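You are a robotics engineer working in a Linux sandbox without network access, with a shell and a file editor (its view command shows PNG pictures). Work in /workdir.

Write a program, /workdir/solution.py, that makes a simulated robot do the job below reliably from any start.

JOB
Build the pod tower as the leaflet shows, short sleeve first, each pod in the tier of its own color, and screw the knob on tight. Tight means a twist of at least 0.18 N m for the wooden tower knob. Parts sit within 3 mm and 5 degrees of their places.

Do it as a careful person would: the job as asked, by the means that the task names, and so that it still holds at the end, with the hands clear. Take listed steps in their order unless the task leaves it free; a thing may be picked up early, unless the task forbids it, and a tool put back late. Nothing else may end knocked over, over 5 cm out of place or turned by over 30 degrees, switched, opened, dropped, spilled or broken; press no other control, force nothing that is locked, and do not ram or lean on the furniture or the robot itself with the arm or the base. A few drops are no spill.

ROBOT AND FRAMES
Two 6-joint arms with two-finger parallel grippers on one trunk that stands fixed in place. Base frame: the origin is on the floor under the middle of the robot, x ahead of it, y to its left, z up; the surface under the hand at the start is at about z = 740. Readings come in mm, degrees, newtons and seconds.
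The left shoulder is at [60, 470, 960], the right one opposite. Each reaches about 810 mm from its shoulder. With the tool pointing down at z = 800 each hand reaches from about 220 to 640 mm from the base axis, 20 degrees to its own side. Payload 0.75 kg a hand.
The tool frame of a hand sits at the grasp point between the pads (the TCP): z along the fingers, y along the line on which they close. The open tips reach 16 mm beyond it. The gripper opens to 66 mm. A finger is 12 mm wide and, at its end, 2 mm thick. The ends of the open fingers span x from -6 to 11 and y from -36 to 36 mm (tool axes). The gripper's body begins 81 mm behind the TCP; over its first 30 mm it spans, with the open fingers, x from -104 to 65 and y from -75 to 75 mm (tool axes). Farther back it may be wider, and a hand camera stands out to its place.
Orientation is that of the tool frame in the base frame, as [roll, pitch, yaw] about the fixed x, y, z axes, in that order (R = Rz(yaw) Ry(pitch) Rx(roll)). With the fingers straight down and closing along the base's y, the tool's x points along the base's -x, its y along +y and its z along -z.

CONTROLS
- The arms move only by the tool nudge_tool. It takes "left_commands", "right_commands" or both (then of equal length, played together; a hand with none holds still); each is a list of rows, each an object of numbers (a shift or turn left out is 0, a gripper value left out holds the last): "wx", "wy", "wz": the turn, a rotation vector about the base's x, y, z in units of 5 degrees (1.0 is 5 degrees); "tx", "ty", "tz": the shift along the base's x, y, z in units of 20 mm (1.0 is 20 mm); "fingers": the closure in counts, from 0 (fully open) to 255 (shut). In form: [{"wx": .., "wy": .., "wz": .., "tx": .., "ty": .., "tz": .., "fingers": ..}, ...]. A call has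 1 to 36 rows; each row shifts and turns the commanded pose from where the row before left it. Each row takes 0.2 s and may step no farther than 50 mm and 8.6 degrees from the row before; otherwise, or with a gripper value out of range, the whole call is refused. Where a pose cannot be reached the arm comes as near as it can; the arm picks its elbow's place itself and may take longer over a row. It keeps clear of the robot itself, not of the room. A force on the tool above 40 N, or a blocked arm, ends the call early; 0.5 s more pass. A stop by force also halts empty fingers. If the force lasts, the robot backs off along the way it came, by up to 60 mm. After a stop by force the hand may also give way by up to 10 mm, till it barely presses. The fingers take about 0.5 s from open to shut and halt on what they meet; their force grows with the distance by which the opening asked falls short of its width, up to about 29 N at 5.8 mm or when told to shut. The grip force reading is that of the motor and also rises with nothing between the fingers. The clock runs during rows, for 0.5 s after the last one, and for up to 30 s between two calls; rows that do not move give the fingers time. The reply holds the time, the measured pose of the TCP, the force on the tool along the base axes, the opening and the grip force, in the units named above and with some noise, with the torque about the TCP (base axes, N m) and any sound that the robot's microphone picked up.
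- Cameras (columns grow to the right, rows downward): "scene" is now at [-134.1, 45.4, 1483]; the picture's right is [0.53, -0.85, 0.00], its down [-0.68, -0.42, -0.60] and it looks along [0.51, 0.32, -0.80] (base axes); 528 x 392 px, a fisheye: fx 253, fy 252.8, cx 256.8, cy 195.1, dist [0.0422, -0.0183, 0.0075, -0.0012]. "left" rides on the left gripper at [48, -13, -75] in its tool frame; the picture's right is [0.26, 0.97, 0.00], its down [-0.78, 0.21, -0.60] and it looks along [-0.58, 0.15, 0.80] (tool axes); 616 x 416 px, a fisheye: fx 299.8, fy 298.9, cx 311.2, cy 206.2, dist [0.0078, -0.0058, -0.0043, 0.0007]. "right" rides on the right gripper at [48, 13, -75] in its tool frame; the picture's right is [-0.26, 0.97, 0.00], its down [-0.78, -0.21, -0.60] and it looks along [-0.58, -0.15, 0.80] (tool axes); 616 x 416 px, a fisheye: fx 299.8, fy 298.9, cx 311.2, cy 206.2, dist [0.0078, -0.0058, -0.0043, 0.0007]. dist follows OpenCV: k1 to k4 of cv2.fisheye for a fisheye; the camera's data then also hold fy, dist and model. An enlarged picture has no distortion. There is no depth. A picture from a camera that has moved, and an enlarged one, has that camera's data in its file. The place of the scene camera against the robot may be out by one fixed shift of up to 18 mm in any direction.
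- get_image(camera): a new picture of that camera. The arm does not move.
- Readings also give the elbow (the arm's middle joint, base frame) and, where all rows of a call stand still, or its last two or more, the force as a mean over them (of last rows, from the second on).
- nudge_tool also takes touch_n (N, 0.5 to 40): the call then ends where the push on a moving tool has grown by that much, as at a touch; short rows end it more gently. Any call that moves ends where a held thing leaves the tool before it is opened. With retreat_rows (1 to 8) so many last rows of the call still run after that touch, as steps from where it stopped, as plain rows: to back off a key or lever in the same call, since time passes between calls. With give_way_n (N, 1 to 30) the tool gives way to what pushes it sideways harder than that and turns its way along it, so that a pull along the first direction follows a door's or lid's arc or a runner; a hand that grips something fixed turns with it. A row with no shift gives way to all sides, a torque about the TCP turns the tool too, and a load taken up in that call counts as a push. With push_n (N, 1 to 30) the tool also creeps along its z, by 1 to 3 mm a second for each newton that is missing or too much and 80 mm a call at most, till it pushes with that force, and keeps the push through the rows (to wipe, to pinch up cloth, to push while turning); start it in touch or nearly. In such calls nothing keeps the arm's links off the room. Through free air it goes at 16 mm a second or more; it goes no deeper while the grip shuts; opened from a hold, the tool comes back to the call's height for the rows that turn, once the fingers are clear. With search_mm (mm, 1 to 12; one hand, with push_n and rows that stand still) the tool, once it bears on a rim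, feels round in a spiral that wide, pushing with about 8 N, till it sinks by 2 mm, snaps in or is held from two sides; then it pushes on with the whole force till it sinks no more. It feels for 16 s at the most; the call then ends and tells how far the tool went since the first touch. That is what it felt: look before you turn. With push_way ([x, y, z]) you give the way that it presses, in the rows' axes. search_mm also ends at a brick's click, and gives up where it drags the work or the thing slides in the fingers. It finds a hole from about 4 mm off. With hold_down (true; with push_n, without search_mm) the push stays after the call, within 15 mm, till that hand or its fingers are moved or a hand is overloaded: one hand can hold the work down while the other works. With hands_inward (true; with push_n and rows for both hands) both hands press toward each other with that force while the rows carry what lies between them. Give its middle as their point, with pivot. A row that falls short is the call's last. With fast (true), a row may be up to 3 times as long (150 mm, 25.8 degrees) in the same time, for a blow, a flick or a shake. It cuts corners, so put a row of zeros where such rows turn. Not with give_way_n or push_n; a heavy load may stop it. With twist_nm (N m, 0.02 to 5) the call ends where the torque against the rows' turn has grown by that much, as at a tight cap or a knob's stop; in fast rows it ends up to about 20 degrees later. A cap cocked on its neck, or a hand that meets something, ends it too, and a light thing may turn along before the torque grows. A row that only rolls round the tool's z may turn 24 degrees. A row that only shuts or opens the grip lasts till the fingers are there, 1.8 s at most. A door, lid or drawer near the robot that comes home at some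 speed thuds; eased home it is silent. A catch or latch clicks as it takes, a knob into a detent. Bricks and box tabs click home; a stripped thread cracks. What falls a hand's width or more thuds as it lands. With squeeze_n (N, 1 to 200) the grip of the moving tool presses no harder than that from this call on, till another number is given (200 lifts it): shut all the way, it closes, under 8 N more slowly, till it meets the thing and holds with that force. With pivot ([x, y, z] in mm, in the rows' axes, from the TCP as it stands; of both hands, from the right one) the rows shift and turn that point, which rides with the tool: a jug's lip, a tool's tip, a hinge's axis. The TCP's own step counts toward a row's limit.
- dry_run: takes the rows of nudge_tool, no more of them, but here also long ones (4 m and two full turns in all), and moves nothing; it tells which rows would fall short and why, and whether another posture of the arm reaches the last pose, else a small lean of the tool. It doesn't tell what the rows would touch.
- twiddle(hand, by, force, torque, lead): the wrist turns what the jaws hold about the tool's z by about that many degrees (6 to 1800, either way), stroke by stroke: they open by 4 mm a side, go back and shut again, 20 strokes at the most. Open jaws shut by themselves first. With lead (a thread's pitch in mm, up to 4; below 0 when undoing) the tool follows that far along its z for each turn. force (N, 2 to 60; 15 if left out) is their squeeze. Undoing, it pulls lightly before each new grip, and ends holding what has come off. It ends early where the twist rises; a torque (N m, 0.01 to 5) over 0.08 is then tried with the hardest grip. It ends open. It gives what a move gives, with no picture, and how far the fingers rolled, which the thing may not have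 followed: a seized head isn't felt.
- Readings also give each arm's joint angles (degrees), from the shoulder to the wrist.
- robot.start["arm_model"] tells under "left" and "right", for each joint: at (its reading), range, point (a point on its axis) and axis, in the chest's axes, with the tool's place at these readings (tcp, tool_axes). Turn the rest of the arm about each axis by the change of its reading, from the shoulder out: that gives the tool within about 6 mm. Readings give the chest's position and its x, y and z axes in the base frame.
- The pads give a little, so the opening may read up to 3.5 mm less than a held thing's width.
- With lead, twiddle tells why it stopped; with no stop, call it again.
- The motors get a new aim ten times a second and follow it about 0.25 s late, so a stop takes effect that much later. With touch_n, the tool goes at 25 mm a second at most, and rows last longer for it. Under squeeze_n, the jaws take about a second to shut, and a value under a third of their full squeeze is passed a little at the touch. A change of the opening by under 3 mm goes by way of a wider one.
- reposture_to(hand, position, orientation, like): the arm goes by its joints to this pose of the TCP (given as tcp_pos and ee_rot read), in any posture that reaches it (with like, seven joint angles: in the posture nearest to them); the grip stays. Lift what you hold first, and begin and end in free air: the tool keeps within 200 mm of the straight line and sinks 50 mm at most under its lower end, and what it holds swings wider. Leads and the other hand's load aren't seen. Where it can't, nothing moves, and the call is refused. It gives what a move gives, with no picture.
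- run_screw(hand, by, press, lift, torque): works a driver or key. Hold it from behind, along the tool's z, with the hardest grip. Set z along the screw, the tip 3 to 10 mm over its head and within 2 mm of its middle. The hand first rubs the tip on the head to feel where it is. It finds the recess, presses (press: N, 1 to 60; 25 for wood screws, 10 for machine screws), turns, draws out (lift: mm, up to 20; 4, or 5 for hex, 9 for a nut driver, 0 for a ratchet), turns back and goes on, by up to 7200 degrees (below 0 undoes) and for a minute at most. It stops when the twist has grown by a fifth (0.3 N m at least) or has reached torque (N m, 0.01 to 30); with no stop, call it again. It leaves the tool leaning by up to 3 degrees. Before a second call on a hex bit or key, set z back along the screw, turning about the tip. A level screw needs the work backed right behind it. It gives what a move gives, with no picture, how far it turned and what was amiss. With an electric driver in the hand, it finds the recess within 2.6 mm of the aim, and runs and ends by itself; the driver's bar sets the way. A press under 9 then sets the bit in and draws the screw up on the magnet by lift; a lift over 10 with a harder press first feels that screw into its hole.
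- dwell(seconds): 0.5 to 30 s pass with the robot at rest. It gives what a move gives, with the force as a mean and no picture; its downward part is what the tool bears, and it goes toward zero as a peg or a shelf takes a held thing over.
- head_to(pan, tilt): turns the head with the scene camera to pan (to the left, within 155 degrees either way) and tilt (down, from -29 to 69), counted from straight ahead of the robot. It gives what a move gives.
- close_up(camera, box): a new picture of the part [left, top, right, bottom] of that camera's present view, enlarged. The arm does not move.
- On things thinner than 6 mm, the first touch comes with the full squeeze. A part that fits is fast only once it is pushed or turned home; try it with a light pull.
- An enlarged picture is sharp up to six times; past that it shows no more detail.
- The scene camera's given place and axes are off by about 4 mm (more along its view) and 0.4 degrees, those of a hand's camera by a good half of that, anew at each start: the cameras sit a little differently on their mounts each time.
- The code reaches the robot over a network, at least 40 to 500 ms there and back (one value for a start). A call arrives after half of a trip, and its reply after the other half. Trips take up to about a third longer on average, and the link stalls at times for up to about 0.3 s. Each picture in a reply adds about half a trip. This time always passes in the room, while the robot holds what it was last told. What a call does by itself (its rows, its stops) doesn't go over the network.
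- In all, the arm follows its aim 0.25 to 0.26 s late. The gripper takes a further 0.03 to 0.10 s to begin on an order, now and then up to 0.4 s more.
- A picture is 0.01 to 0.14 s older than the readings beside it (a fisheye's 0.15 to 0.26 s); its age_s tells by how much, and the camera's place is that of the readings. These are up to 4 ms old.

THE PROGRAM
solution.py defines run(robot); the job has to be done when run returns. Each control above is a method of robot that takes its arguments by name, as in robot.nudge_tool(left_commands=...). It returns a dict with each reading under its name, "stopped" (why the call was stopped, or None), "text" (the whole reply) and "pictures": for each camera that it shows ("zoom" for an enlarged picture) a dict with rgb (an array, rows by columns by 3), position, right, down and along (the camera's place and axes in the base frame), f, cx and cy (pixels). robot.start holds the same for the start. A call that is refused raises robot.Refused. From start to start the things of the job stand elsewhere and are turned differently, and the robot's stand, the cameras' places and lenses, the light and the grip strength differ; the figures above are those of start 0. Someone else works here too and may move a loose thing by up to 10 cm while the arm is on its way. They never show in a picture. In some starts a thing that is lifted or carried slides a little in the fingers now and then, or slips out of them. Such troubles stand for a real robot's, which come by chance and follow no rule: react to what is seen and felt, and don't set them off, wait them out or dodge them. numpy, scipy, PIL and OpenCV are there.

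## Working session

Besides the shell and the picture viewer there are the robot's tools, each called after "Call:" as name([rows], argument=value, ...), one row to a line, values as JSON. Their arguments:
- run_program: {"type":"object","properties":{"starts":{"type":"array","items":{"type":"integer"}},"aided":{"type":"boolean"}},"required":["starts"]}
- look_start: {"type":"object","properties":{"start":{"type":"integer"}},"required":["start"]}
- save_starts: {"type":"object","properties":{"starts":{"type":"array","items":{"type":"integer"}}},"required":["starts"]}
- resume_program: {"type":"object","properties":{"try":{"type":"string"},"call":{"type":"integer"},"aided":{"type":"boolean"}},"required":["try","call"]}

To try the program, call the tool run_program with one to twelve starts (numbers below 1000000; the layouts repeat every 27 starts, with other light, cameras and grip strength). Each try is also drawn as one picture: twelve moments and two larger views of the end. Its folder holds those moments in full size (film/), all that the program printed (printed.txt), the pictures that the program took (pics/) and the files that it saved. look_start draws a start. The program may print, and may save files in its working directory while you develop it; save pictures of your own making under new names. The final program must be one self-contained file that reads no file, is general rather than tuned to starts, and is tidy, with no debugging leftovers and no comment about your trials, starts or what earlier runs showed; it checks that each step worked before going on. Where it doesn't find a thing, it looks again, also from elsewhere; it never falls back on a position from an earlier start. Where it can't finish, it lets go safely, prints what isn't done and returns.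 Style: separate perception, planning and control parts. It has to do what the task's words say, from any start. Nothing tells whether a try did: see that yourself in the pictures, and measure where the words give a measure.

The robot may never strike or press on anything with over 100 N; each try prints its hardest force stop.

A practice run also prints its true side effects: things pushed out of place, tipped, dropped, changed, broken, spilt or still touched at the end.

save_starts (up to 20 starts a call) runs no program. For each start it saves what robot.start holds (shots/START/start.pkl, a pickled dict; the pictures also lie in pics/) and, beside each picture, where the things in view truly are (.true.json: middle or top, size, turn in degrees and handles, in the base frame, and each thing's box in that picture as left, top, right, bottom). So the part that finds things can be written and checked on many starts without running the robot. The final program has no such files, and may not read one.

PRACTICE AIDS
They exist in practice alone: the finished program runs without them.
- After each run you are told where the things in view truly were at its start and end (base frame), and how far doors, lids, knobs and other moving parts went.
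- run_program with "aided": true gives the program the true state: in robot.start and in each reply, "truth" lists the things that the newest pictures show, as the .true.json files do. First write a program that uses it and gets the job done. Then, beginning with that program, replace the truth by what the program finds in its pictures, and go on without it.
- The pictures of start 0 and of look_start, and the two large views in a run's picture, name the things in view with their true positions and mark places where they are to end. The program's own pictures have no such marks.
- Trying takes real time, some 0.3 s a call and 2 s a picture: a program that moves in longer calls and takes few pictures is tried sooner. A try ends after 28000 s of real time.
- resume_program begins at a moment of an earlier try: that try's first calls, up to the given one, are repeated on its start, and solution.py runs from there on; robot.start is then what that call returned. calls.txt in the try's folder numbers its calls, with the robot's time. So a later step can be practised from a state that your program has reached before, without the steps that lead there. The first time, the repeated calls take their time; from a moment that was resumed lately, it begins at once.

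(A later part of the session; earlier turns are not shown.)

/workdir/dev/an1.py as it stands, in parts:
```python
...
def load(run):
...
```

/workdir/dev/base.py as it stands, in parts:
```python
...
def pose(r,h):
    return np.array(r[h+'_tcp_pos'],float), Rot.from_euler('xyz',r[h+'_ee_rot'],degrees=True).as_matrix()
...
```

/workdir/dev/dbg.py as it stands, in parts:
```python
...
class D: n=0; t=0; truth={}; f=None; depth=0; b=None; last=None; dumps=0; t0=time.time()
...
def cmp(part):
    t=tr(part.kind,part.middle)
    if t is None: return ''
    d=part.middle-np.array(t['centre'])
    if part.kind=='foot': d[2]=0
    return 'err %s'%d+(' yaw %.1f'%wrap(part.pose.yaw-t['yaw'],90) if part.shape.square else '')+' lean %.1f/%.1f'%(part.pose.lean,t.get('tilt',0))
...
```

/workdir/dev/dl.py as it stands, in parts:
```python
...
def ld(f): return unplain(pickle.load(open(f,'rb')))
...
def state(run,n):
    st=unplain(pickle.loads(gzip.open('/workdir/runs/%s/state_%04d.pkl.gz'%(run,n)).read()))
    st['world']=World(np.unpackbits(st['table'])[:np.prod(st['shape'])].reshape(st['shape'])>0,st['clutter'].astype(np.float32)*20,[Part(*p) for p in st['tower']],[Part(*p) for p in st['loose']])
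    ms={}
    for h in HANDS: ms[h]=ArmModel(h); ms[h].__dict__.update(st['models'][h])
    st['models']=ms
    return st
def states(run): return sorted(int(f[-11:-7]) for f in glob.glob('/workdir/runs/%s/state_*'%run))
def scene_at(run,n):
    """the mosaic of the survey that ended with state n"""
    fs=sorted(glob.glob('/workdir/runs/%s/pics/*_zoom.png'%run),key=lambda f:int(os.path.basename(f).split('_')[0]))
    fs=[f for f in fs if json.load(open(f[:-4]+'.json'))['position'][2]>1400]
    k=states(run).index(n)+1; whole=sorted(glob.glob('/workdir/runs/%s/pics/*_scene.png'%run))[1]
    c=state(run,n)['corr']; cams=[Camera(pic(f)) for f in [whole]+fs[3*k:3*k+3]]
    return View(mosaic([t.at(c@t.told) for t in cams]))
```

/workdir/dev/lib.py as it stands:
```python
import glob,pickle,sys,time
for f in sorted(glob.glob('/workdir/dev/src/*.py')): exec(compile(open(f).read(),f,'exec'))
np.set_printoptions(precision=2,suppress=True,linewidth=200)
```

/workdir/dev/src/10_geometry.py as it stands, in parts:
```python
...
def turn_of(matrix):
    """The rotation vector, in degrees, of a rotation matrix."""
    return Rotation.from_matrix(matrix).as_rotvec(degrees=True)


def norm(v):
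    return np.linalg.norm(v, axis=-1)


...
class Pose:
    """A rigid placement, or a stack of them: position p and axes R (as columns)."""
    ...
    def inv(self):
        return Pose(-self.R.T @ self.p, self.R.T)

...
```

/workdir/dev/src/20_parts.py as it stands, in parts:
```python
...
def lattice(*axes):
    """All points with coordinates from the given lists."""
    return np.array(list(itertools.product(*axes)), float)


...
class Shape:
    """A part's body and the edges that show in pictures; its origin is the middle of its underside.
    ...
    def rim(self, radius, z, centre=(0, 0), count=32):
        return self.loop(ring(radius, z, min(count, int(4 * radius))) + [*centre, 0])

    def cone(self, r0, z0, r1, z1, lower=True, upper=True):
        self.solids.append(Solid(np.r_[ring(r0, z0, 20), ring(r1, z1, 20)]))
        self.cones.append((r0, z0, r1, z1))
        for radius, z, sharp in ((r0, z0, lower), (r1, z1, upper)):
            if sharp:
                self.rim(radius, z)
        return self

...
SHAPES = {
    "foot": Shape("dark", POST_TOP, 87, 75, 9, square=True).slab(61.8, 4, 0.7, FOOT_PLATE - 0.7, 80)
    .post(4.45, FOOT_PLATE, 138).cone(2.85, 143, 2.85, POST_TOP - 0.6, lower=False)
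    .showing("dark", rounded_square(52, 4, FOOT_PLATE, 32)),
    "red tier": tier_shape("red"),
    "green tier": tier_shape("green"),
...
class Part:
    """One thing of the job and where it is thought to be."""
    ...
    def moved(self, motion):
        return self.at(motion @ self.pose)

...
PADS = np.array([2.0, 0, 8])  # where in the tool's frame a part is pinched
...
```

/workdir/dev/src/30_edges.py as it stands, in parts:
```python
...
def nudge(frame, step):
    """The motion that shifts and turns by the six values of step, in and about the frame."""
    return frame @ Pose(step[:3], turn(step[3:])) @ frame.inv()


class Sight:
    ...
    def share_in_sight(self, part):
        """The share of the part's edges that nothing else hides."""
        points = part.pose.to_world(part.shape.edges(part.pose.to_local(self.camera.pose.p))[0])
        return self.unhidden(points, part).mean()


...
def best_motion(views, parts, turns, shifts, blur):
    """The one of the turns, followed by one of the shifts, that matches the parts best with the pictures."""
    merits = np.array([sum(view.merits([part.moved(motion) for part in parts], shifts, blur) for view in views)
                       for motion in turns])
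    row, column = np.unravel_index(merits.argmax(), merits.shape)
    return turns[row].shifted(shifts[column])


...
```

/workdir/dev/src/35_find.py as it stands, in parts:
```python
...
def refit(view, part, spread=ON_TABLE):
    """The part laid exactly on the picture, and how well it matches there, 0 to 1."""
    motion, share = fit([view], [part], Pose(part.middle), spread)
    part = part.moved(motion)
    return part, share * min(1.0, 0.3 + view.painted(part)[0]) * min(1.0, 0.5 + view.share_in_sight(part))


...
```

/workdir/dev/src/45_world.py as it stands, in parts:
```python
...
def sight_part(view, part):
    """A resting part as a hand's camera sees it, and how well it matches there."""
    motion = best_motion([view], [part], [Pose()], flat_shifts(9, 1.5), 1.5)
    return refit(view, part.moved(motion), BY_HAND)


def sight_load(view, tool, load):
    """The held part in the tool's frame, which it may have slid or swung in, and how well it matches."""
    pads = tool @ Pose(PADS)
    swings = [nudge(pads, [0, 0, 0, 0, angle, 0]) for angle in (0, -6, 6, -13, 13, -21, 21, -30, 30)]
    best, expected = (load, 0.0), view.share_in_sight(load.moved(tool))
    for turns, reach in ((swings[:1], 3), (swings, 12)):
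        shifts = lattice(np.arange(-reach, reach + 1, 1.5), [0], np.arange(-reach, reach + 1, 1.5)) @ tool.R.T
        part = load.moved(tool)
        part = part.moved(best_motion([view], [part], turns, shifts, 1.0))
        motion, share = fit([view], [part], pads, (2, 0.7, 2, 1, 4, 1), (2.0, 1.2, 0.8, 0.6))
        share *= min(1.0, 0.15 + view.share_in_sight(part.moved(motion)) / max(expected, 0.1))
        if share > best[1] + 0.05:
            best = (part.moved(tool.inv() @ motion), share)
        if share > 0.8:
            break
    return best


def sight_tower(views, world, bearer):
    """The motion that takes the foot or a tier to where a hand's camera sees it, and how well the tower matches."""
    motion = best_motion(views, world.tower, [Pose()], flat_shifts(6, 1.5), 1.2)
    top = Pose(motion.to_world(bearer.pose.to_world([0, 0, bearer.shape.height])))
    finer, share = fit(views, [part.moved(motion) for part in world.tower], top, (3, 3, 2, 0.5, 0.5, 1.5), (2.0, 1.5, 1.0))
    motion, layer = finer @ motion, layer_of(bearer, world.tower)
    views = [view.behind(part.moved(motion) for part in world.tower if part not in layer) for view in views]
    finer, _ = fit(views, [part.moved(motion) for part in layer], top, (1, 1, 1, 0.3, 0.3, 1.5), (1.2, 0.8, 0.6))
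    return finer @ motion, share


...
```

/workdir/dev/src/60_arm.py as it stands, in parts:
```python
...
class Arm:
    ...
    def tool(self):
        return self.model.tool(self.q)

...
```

View /tmp/o.png

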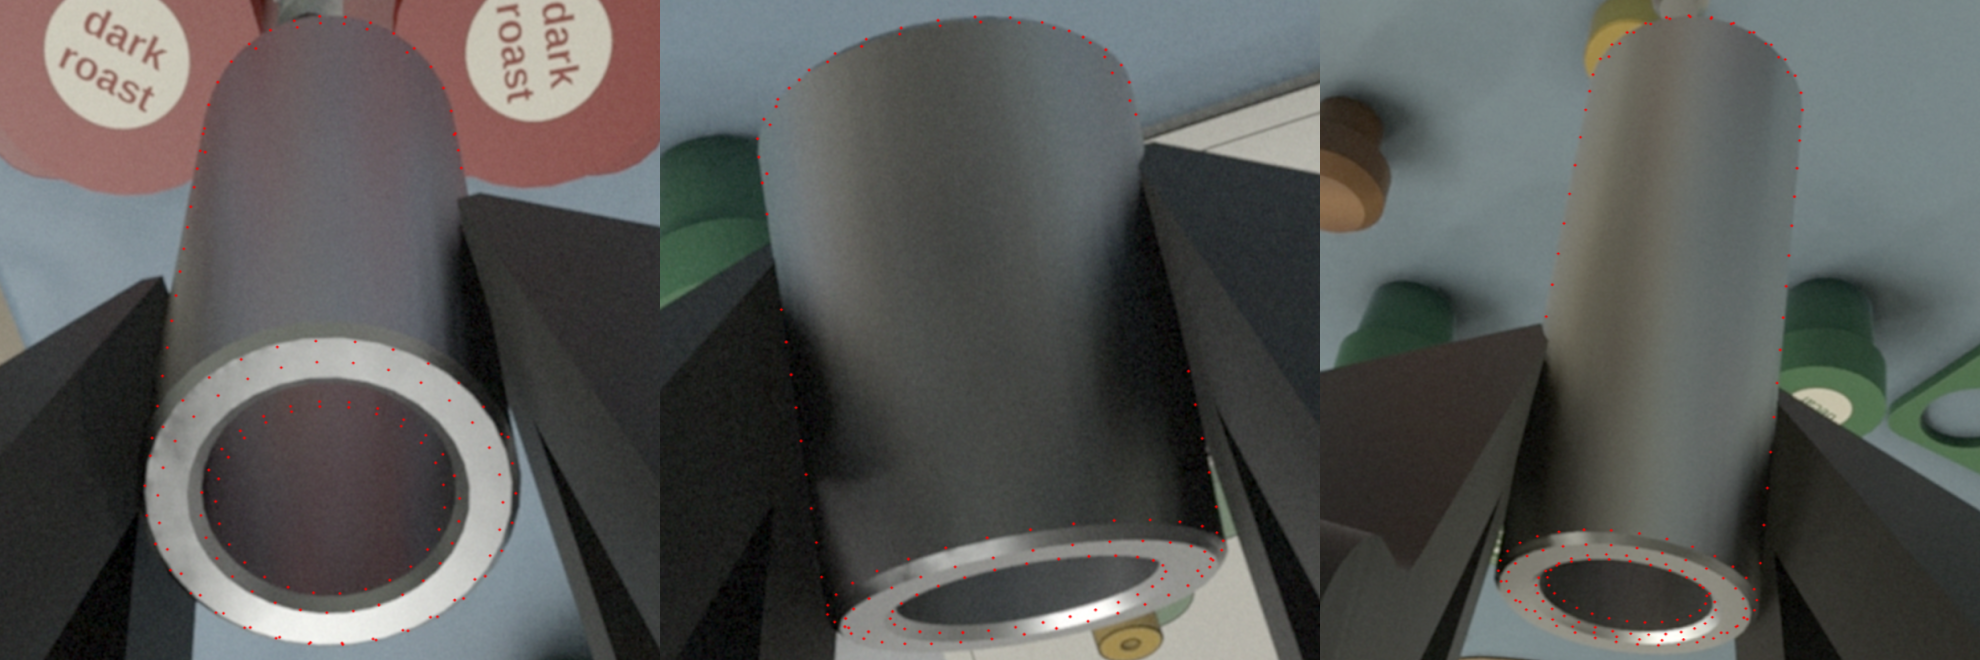

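```bash
cd /workdir && cat > /tmp/a.py <<'EOF'
exec(open('/workdir/dev/dl.py').read())
def sl(L,v):
    s=Shape("steel", L, 10.5, L - 13, 21, two_way=True)
    if v==0: s.cone(10.5, 0.2, 10.5, L - 0.2).rim(6.9, L - 0.4).rim(6.9, 0.4)
    elif v==1: s.cone(10.5, 0.3, 10.5, L - 0.3).rim(7.6, L).rim(7.6, 0)
    elif v==2: s.cone(10.5,.5,10.5,L-.5,lower=False,upper=False).rim(10.1,L-.1).rim(10.1,.1).rim(7.7, L).rim(7.7, 0)
    elif v==3: s.cone(10.5,.5,10.5,L-.5).rim(10,L).rim(10,0).rim(7.8, L).rim(7.8, 0).rim(7,L-.8).rim(7,.8)
    elif v==4: s.cone(10.5,.5,10.5,L-.5,lower=False,upper=False).rim(10.25,L-.25).rim(10.25,.25).rim(7.4, L-.4).rim(7.4, .4)
    s.spots=SHAPES['short sleeve' if L==28 else 'long sleeve'].spots
    return s
F=[ld(f) for f in sorted(glob.glob('/workdir/runs/02[23]_*/load_*')) if not any(k in f for k in('23_start1/load_0123','23_start1/load_0130','23_start1/load_0269'))]
F=[f for f in F if 'sleeve' in f[0][2].kind]
P=[f for f in (ld(f) for f in sorted(glob.glob('/workdir/runs/02[23]_*/part_*'))) if 'sleeve' in f[0][1].kind and f[1][1]>.5]
SC=[(scene_at(r,states(r)[1]),state(r,states(r)[1])['world']) for r in ('023_start1','023_start2','023_start3')]
for var in range(5):
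    R=[]
    for (v,tool,load),_,D.truth in F:
        r,m=sight_load(v,tool,Part(load.kind,load.pose,sl(load.shape.height,var))); R.append([m,turn_of(r.pose.R@load.pose.R.T)[1]])
    R=np.array(R); print(var,'share %.2f min %.2f turn %.1f +- %.1f'%(R[:,0].mean(),R[:,0].min(),R[:,1].mean(),R[:,1].std()),
       'close',['%.2f'%sight_part(v,Part(p.kind,p.pose,sl(p.shape.height,var)))[1] for (v,p),_,_ in P],
       'scene',['%.2f'%refit(v,Part(p.kind,p.pose,sl(p.shape.height,var)))[1] for v,w in SC for p in w.loose if 'sleeve' in p.kind])
EOF
python /tmp/a.py
```

```text
0 share 0.87 min 0.83 turn 1.2 +- 0.7 close ['0.89', '0.76', '0.81', '0.71', '0.91', '0.90', '0.85', '0.85', '0.77'] scene ['0.78', '0.79', '0.77', '0.79', '0.73']
1 share 0.77 min 0.67 turn 2.4 +- 1.1 close ['0.73', '0.59', '0.65', '0.62', '0.76', '0.75', '0.73', '0.69', '0.60'] scene ['0.62', '0.66', '0.70', '0.70', '0.61']
2 share 0.78 min 0.64 turn 2.6 +- 2.7 close ['0.73', '0.48', '0.64', '0.62', '0.73', '0.75', '0.71', '0.70', '0.61'] scene ['0.65', '0.62', '0.69', '0.66', '0.62']
3 share 0.77 min 0.63 turn 1.4 +- 1.4 close ['0.78', '0.60', '0.67', '0.67', '0.79', '0.81', '0.75', '0.73', '0.64'] scene ['0.68', '0.69', '0.76', '0.68', '0.65']
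4 share 0.83 min 0.77 turn 2.1 +- 0.8 close ['0.76', '0.65', '0.72', '0.72', '0.91', '0.81', '0.77', '0.76', '0.63'] scene ['0.66', '0.70', '0.73', '0.71', '0.67']
```

```bash
cd /workdir && python - <<'EOF'
p='/workdir/dev/src/45_world.py'; s=open(p).read()
a=s.index('def sight_load'); b=s.index('def sight_tower')
s=s[:a]+'''def sight_load(view, tool, load):
    """The held part in the tool's frame, which it may have slid or swung in, and how well it matches."""
    pads, part = tool @ Pose(PADS), load.moved(tool)
    expected, options = max(view.share_in_sight(part), 0.1), []
    for angle, reach in [(0, 3)] + [(angle, 12) for angle in (0, -7, 7, -14, 14, -22, 22, -31, 31)]:
        steps = np.arange(-reach, reach + 1, 1.5)
        swing = nudge(pads, [0, 0, 0, 0, angle, 0])
        seen = part.moved(best_motion([view], [part], [swing], lattice(steps, [0], steps) @ tool.R.T, 0.8))
        motion, share = fit([view], [seen], pads, (2, 0.7, 2, 1, 4, 1), (1.5, 1.0, 0.7, 0.5))
        seen = seen.moved(motion)
        share *= min(1.0, 0.15 + view.share_in_sight(seen) / expected)
        change = norm(seen.middle - part.middle) + norm(turn_of(seen.pose.R @ part.pose.R.T))
        options.append((share - min(0.003 * change, 0.04), seen.moved(tool.inv()), share))
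    return max(options, key=lambda option: option[0])[1:]


'''+s[b:]
open(p,'w').write(s)
EOF
cat > /tmp/a.py <<'EOF'
exec(open('/workdir/dev/dl.py').read())
rng=np.random.default_rng(0)
for f in sorted(glob.glob('/workdir/runs/023_*/load_*')):
    (v,tool,load),(r0,m0),D.truth=ld(f); t0=time.time(); r,m=sight_load(v,tool,load); t0=time.time()-t0; out=[]
    for k in range(3):
        st=[rng.uniform(-5,5),0,rng.uniform(-8,8),0,rng.uniform(-20,20),0]
        r2,m2=sight_load(v,tool,r.moved(nudge(Pose(PADS),st))); out.append('%.2f %.1fmm %.0fd'%(m2,norm(r2.middle-r.middle),norm(turn_of(r2.pose.R@r.pose.R.T))))
    print(f[17:-4],r.kind[:7],'%.2f %.1fs'%(m,t0),cmp(r.moved(tool)),'|',' | '.join(out))
EOF
python /tmp/a.py
```

```text
_start1/load_0062 knob 0.89 0.2s err [1.3 0.4 1.2] lean 0.3/1.0 | 0.91 0.1mm 0d | 0.91 0.2mm 0d | 0.90 0.0mm 0d
_start1/load_0106 short s 0.89 0.2s err [-0.2  0.6  0.5] lean 1.7/1.0 | 0.84 0.1mm 3d | 0.88 0.3mm 0d | 0.87 0.2mm 0d
_start1/load_0112 short s 0.88 0.2s err [0.4 1.3 0.2] lean 2.3/0.0 | 0.89 0.4mm 0d | 0.88 0.8mm 0d | 0.90 0.6mm 0d
_start1/load_0123 short s 0.88 0.2s err [-1.   1.   0.1] lean 12.3/14.0 | 0.88 0.2mm 0d | 0.88 0.3mm 0d | 0.88 0.1mm 0d
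_start1/load_0130 short s 0.90 0.2s err [-0.4  0.9  0.1] lean 12.6/15.0 | 0.89 0.1mm 0d | 0.89 0.4mm 0d | 0.87 0.2mm 0d
_start1/load_0150 red tie 0.79 0.2s err [-1.9  0.9  0.8] yaw 0.1 lean 0.5/1.0 | 0.80 0.1mm 0d | 0.78 0.0mm 0d | 0.81 0.1mm 0d
_start1/load_0154 red tie 0.79 0.2s err [-1.1  1.1  1.3] yaw -0.4 lean 0.9/1.0 | 0.79 0.0mm 0d | 0.79 0.1mm 0d | 0.79 0.0mm 0d
_start1/load_0171 red pod 0.86 0.2s err [-0.9  0.9  0.6] lean 0.7/1.0 | 0.86 0.1mm 0d | 0.87 0.1mm 0d | 0.87 0.0mm 0d
_start1/load_0190 red pod 0.87 0.2s err [ 1.1 -1.1  1.2] lean 0.7/0.0 | 0.89 0.1mm 0d | 0.87 0.1mm 0d | 0.87 0.2mm 0d
_start1/load_0209 red pod 0.86 0.2s err [ 0.5 -1.2  1. ] lean 0.3/0.0 | 0.87 0.1mm 0d | 0.87 0.2mm 0d | 0.87 0.0mm 0d
_start1/load_0236 red pod 0.90 0.2s err [-1.1  0.7 -0. ] lean 0.7/1.0 | 0.91 0.1mm 0d | 0.89 0.2mm 0d | 0.91 0.0mm 0d
_start1/load_0259 long sl 0.77 0.2s err [-0.7 -1.6 -2.8] lean 1.3/0.0 | 0.85 0.6mm 0d | 0.85 0.7mm 0d | 0.83 1.2mm 0d
_start1/load_0269 long sl 0.55 0.3s err [  0.1 -17.   -4.4] lean 8.0/30.0 | 0.75 4.1mm 7d | 0.76 18.2mm 3d | 0.65 8.9mm 4d
_start2/load_0061 ferrule 0.98 0.2s err [ 1.8 -1.1 -1. ] lean 3.7/0.0 | 0.98 0.1mm 0d | 0.96 0.1mm 0d | 1.00 0.2mm 0d
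_start2/load_0081 short s 0.94 0.2s err [ 0.6 -2.7 -1.4] lean 0.9/0.0 | 0.93 0.2mm 0d | 0.95 0.6mm 2d | 0.94 0.8mm 2d
_start2/load_0113 knob 0.95 0.2s err [ 1.  -1.5 -0.4] lean 0.3/0.0 | 0.94 0.1mm 0d | 0.94 0.6mm 1d | 0.93 0.5mm 1d
_start2/load_0136 short s 0.74 0.2s err [-2.6  2.1 -2.8] lean 13.7/1.0 | 0.63 7.2mm 18d | 0.74 0.7mm 0d | 0.69 2.9mm 15d
_start2/load_0144 short s 0.95 0.2s err [ 0.2 -0.8 -0. ] lean 0.8/1.0 | 0.95 0.1mm 0d | 0.96 0.1mm 0d | 0.96 0.1mm 0d
_start2/load_0163 red tie 0.70 0.2s err [ 0.7 -1.8 -0.4] yaw 0.5 lean 0.5/0.0 | 0.69 0.0mm 0d | 0.67 0.0mm 0d | 0.70 0.1mm 0d
_start2/load_0169 red tie 0.72 0.2s err [ 1.  -1.8 -0.6] yaw 0.5 lean 0.8/1.0 | 0.72 0.0mm 0d | 0.72 0.0mm 0d | 0.72 0.0mm 0d
_start2/load_0186 red pod 0.82 0.2s err [ 1.  -0.4 -0.4] lean 0.9/0.0 | 0.85 0.4mm 1d | 0.86 0.4mm 1d | 0.85 0.3mm 1d
_start2/load_0205 red pod 0.84 0.2s err [-0.3 -1.1 -0.2] lean 0.9/0.0 | 0.87 0.3mm 0d | 0.87 0.5mm 0d | 0.88 0.7mm 0d
_start2/load_0224 red pod 0.89 0.2s err [ 1.5 -2.2  0.4] lean 0.5/0.0 | 0.88 0.3mm 0d | 0.88 0.2mm 0d | 0.89 0.2mm 0d
_start2/load_0244 red pod 0.93 0.2s err [ 1.3 -1.9  0.2] lean 0.6/0.0 | 0.92 0.3mm 0d | 0.92 0.1mm 0d | 0.92 0.2mm 0d
_start2/load_0265 long sl 0.90 0.2s err [ 1.8 -2.8 -2.1] lean 1.6/0.0 | 0.92 2.1mm 3d | 0.95 1.4mm 2d | 0.86 0.2mm 0d
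_start2/load_0283 long sl 0.89 0.2s err [ 1.8 -2.5 -1. ] lean 1.2/0.0 | 0.95 1.4mm 2d | 0.91 0.6mm 1d | 0.95 1.4mm 2d
_start2/load_0287 long sl 0.96 0.2s err [ 1.2 -1.6 -0.4] lean 1.8/1.0 | 0.95 0.5mm 0d | 0.96 0.1mm 0d | 0.96 0.3mm 0d
_start3/load_0073 short s 0.87 0.2s err [-0.8  3.3 -0.4] lean 2.5/0.0 | 0.86 0.2mm 0d | 0.87 0.3mm 0d | 0.85 0.1mm 3d
_start3/load_0080 short s 0.86 0.2s err [-1.1  4.1 -0.3] lean 1.3/1.0 | 0.88 0.1mm 0d | 0.86 1.0mm 4d | 0.88 0.2mm 0d
_start3/load_0103 red tie 0.91 0.2s err [-1.1  0.5  0.5] yaw 0.4 lean 1.1/1.0 | 0.91 0.1mm 0d | 0.92 0.0mm 0d | 0.92 0.0mm 0d
_start3/load_0113 red tie 0.85 0.2s err [-1.   1.5  0.6] yaw 0.5 lean 1.3/1.0 | 0.85 0.2mm 0d | 0.85 0.1mm 0d | 0.85 0.0mm 0d
_start3/load_0131 red pod 0.91 0.2s err [-0.7  2.3  0.5] lean 0.2/1.0 | 0.91 0.1mm 0d | 0.91 0.1mm 0d | 0.91 0.0mm 0d
_start3/load_0155 red pod 0.83 0.2s err [-0.8  1.1  1.2] lean 0.6/1.0 | 0.77 0.7mm 1d | 0.80 0.4mm 0d | 0.79 0.6mm 0d
_start3/load_0174 red pod 0.86 0.2s err [-0.5  1.1  1.2] lean 0.8/0.0 | 0.87 0.3mm 0d | 0.87 0.6mm 0d | 0.87 0.2mm 0d
_start3/load_0192 red pod 0.91 0.2s err [-1.2  2.  -0.1] lean 0.2/0.0 | 0.92 0.1mm 0d | 0.92 0.6mm 1d | 0.92 0.1mm 0d
_start3/load_0212 long sl 0.87 0.2s err [-0.2  0.2 -0.1] lean 0.5/0.0 | 0.86 0.7mm 1d | 0.89 1.5mm 2d | 0.91 0.6mm 1d
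_start3/load_0217 long sl 0.84 0.2s err [ 0.4 -0.4 -0.1] lean 1.9/1.0 | 0.87 1.0mm 1d | 0.88 0.9mm 1d | 0.89 0.3mm 0d
```

```bash
cd /workdir && python - <<'EOF'
p='/workdir/dev/src/45_world.py'; s=open(p).read()
s=s.replace('''    for angle, reach in [(0, 3)] + [(angle, 12) for angle in (0, -7, 7, -14, 14, -22, 22, -31, 31)]:
        steps = np.arange(-reach, reach + 1, 1.5)
''','''    for angle, reach in [(0, 0), (0, 3)] + [(angle, 12) for angle in (0, -5, 5, -10, 10, -16, 16, -23, 23, -31, 31)]:
        steps = np.arange(-reach, reach + 1.0)
''').replace("(2, 0.7, 2, 1, 4, 1), (1.5, 1.0, 0.7, 0.5))","(2, 0.7, 2, 1, 4, 1), (2.0, 1.2, 0.8, 0.6))").replace("@ tool.R.T, 0.8))","@ tool.R.T, 1.0))")
open(p,'w').write(s)
EOF
python /tmp/a.py | grep -v "pod\|tie"
```

```text
_start1/load_0062 knob 0.89 0.3s err [1.3 0.5 1.2] lean 0.3/1.0 | 0.92 0.1mm 0d | 0.91 0.2mm 1d | 0.91 0.1mm 0d
_start1/load_0106 short s 0.87 0.3s err [-0.5  0.7  0.6] lean 1.7/1.0 | 0.87 0.2mm 0d | 0.87 0.3mm 0d | 0.88 0.4mm 0d
_start1/load_0112 short s 0.87 0.3s err [0.1 1.4 0.3] lean 2.2/0.0 | 0.87 0.4mm 0d | 0.88 0.1mm 0d | 0.88 0.1mm 0d
_start1/load_0123 short s 0.87 0.3s err [-1.1  1.1  0.1] lean 12.4/14.0 | 0.87 0.0mm 0d | 0.87 0.0mm 0d | 0.87 0.1mm 0d
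_start1/load_0130 short s 0.88 0.3s err [-0.5  0.9  0.1] lean 12.7/15.0 | 0.87 0.1mm 0d | 0.88 0.0mm 0d | 0.87 0.3mm 0d
_start1/load_0259 long sl 0.84 0.4s err [-0.6 -1.3 -2.5] lean 1.4/0.0 | 0.85 0.2mm 0d | 0.86 0.5mm 0d | 0.84 0.2mm 0d
_start1/load_0269 long sl 0.78 0.4s err [ -0.5 -14.8  -9.2] lean 3.0/30.0 | 0.64 8.3mm 1d | 0.69 6.3mm 1d | 0.65 9.1mm 19d
_start2/load_0061 ferrule 0.96 0.3s err [ 1.7 -1.1 -0.8] lean 4.6/0.0 | 0.96 0.1mm 0d | 0.98 1.0mm 7d | 0.97 0.7mm 6d
_start2/load_0081 short s 0.92 0.3s err [ 0.5 -2.8 -1.4] lean 1.8/0.0 | 0.91 0.1mm 0d | 0.90 0.1mm 0d | 0.89 0.0mm 0d
_start2/load_0113 knob 0.94 0.3s err [ 1.  -1.5 -0.4] lean 0.2/0.0 | 0.94 0.2mm 0d | 0.94 0.5mm 0d | 0.94 0.0mm 0d
_start2/load_0136 short s 0.87 0.3s err [-0.4 -0.6 -0.1] lean 1.5/1.0 | 0.87 0.5mm 0d | 0.88 0.1mm 0d | 0.85 0.4mm 0d
_start2/load_0144 short s 0.90 0.3s err [ 0.1 -0.7 -0. ] lean 0.7/1.0 | 0.90 0.3mm 0d | 0.92 1.1mm 2d | 0.91 0.4mm 0d
_start2/load_0265 long sl 0.90 0.3s err [ 1.7 -2.6 -2. ] lean 1.3/0.0 | 0.88 0.2mm 0d | 0.93 1.8mm 2d | 0.87 1.0mm 1d
_start2/load_0283 long sl 0.90 0.3s err [ 2.1 -3.3 -1.6] lean 2.6/0.0 | 0.92 0.2mm 0d | 0.90 0.0mm 0d | 0.92 0.3mm 0d
_start2/load_0287 long sl 0.95 0.3s err [ 1.1 -1.4 -0.2] lean 2.0/1.0 | 0.95 0.2mm 0d | 0.95 0.3mm 0d | 0.95 0.1mm 0d
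_start3/load_0073 short s 0.88 0.3s err [-0.8  3.3 -0.5] lean 2.5/0.0 | 0.88 0.2mm 0d | 0.88 0.2mm 0d | 0.88 0.2mm 0d
_start3/load_0080 short s 0.88 0.3s err [-1.2  4.  -0.5] lean 1.7/1.0 | 0.88 0.4mm 3d | 0.89 0.3mm 3d | 0.87 0.1mm 3d
_start3/load_0212 long sl 0.89 0.3s err [-0.1 -0.2 -0.4] lean 1.0/0.0 | 0.88 0.9mm 1d | 0.88 1.1mm 1d | 0.89 0.7mm 1d
_start3/load_0217 long sl 0.85 0.3s err [ 0.8 -1.3 -0.9] lean 3.0/1.0 | 0.88 0.3mm 0d | 0.89 0.1mm 0d | 0.87 0.6mm 1d
```

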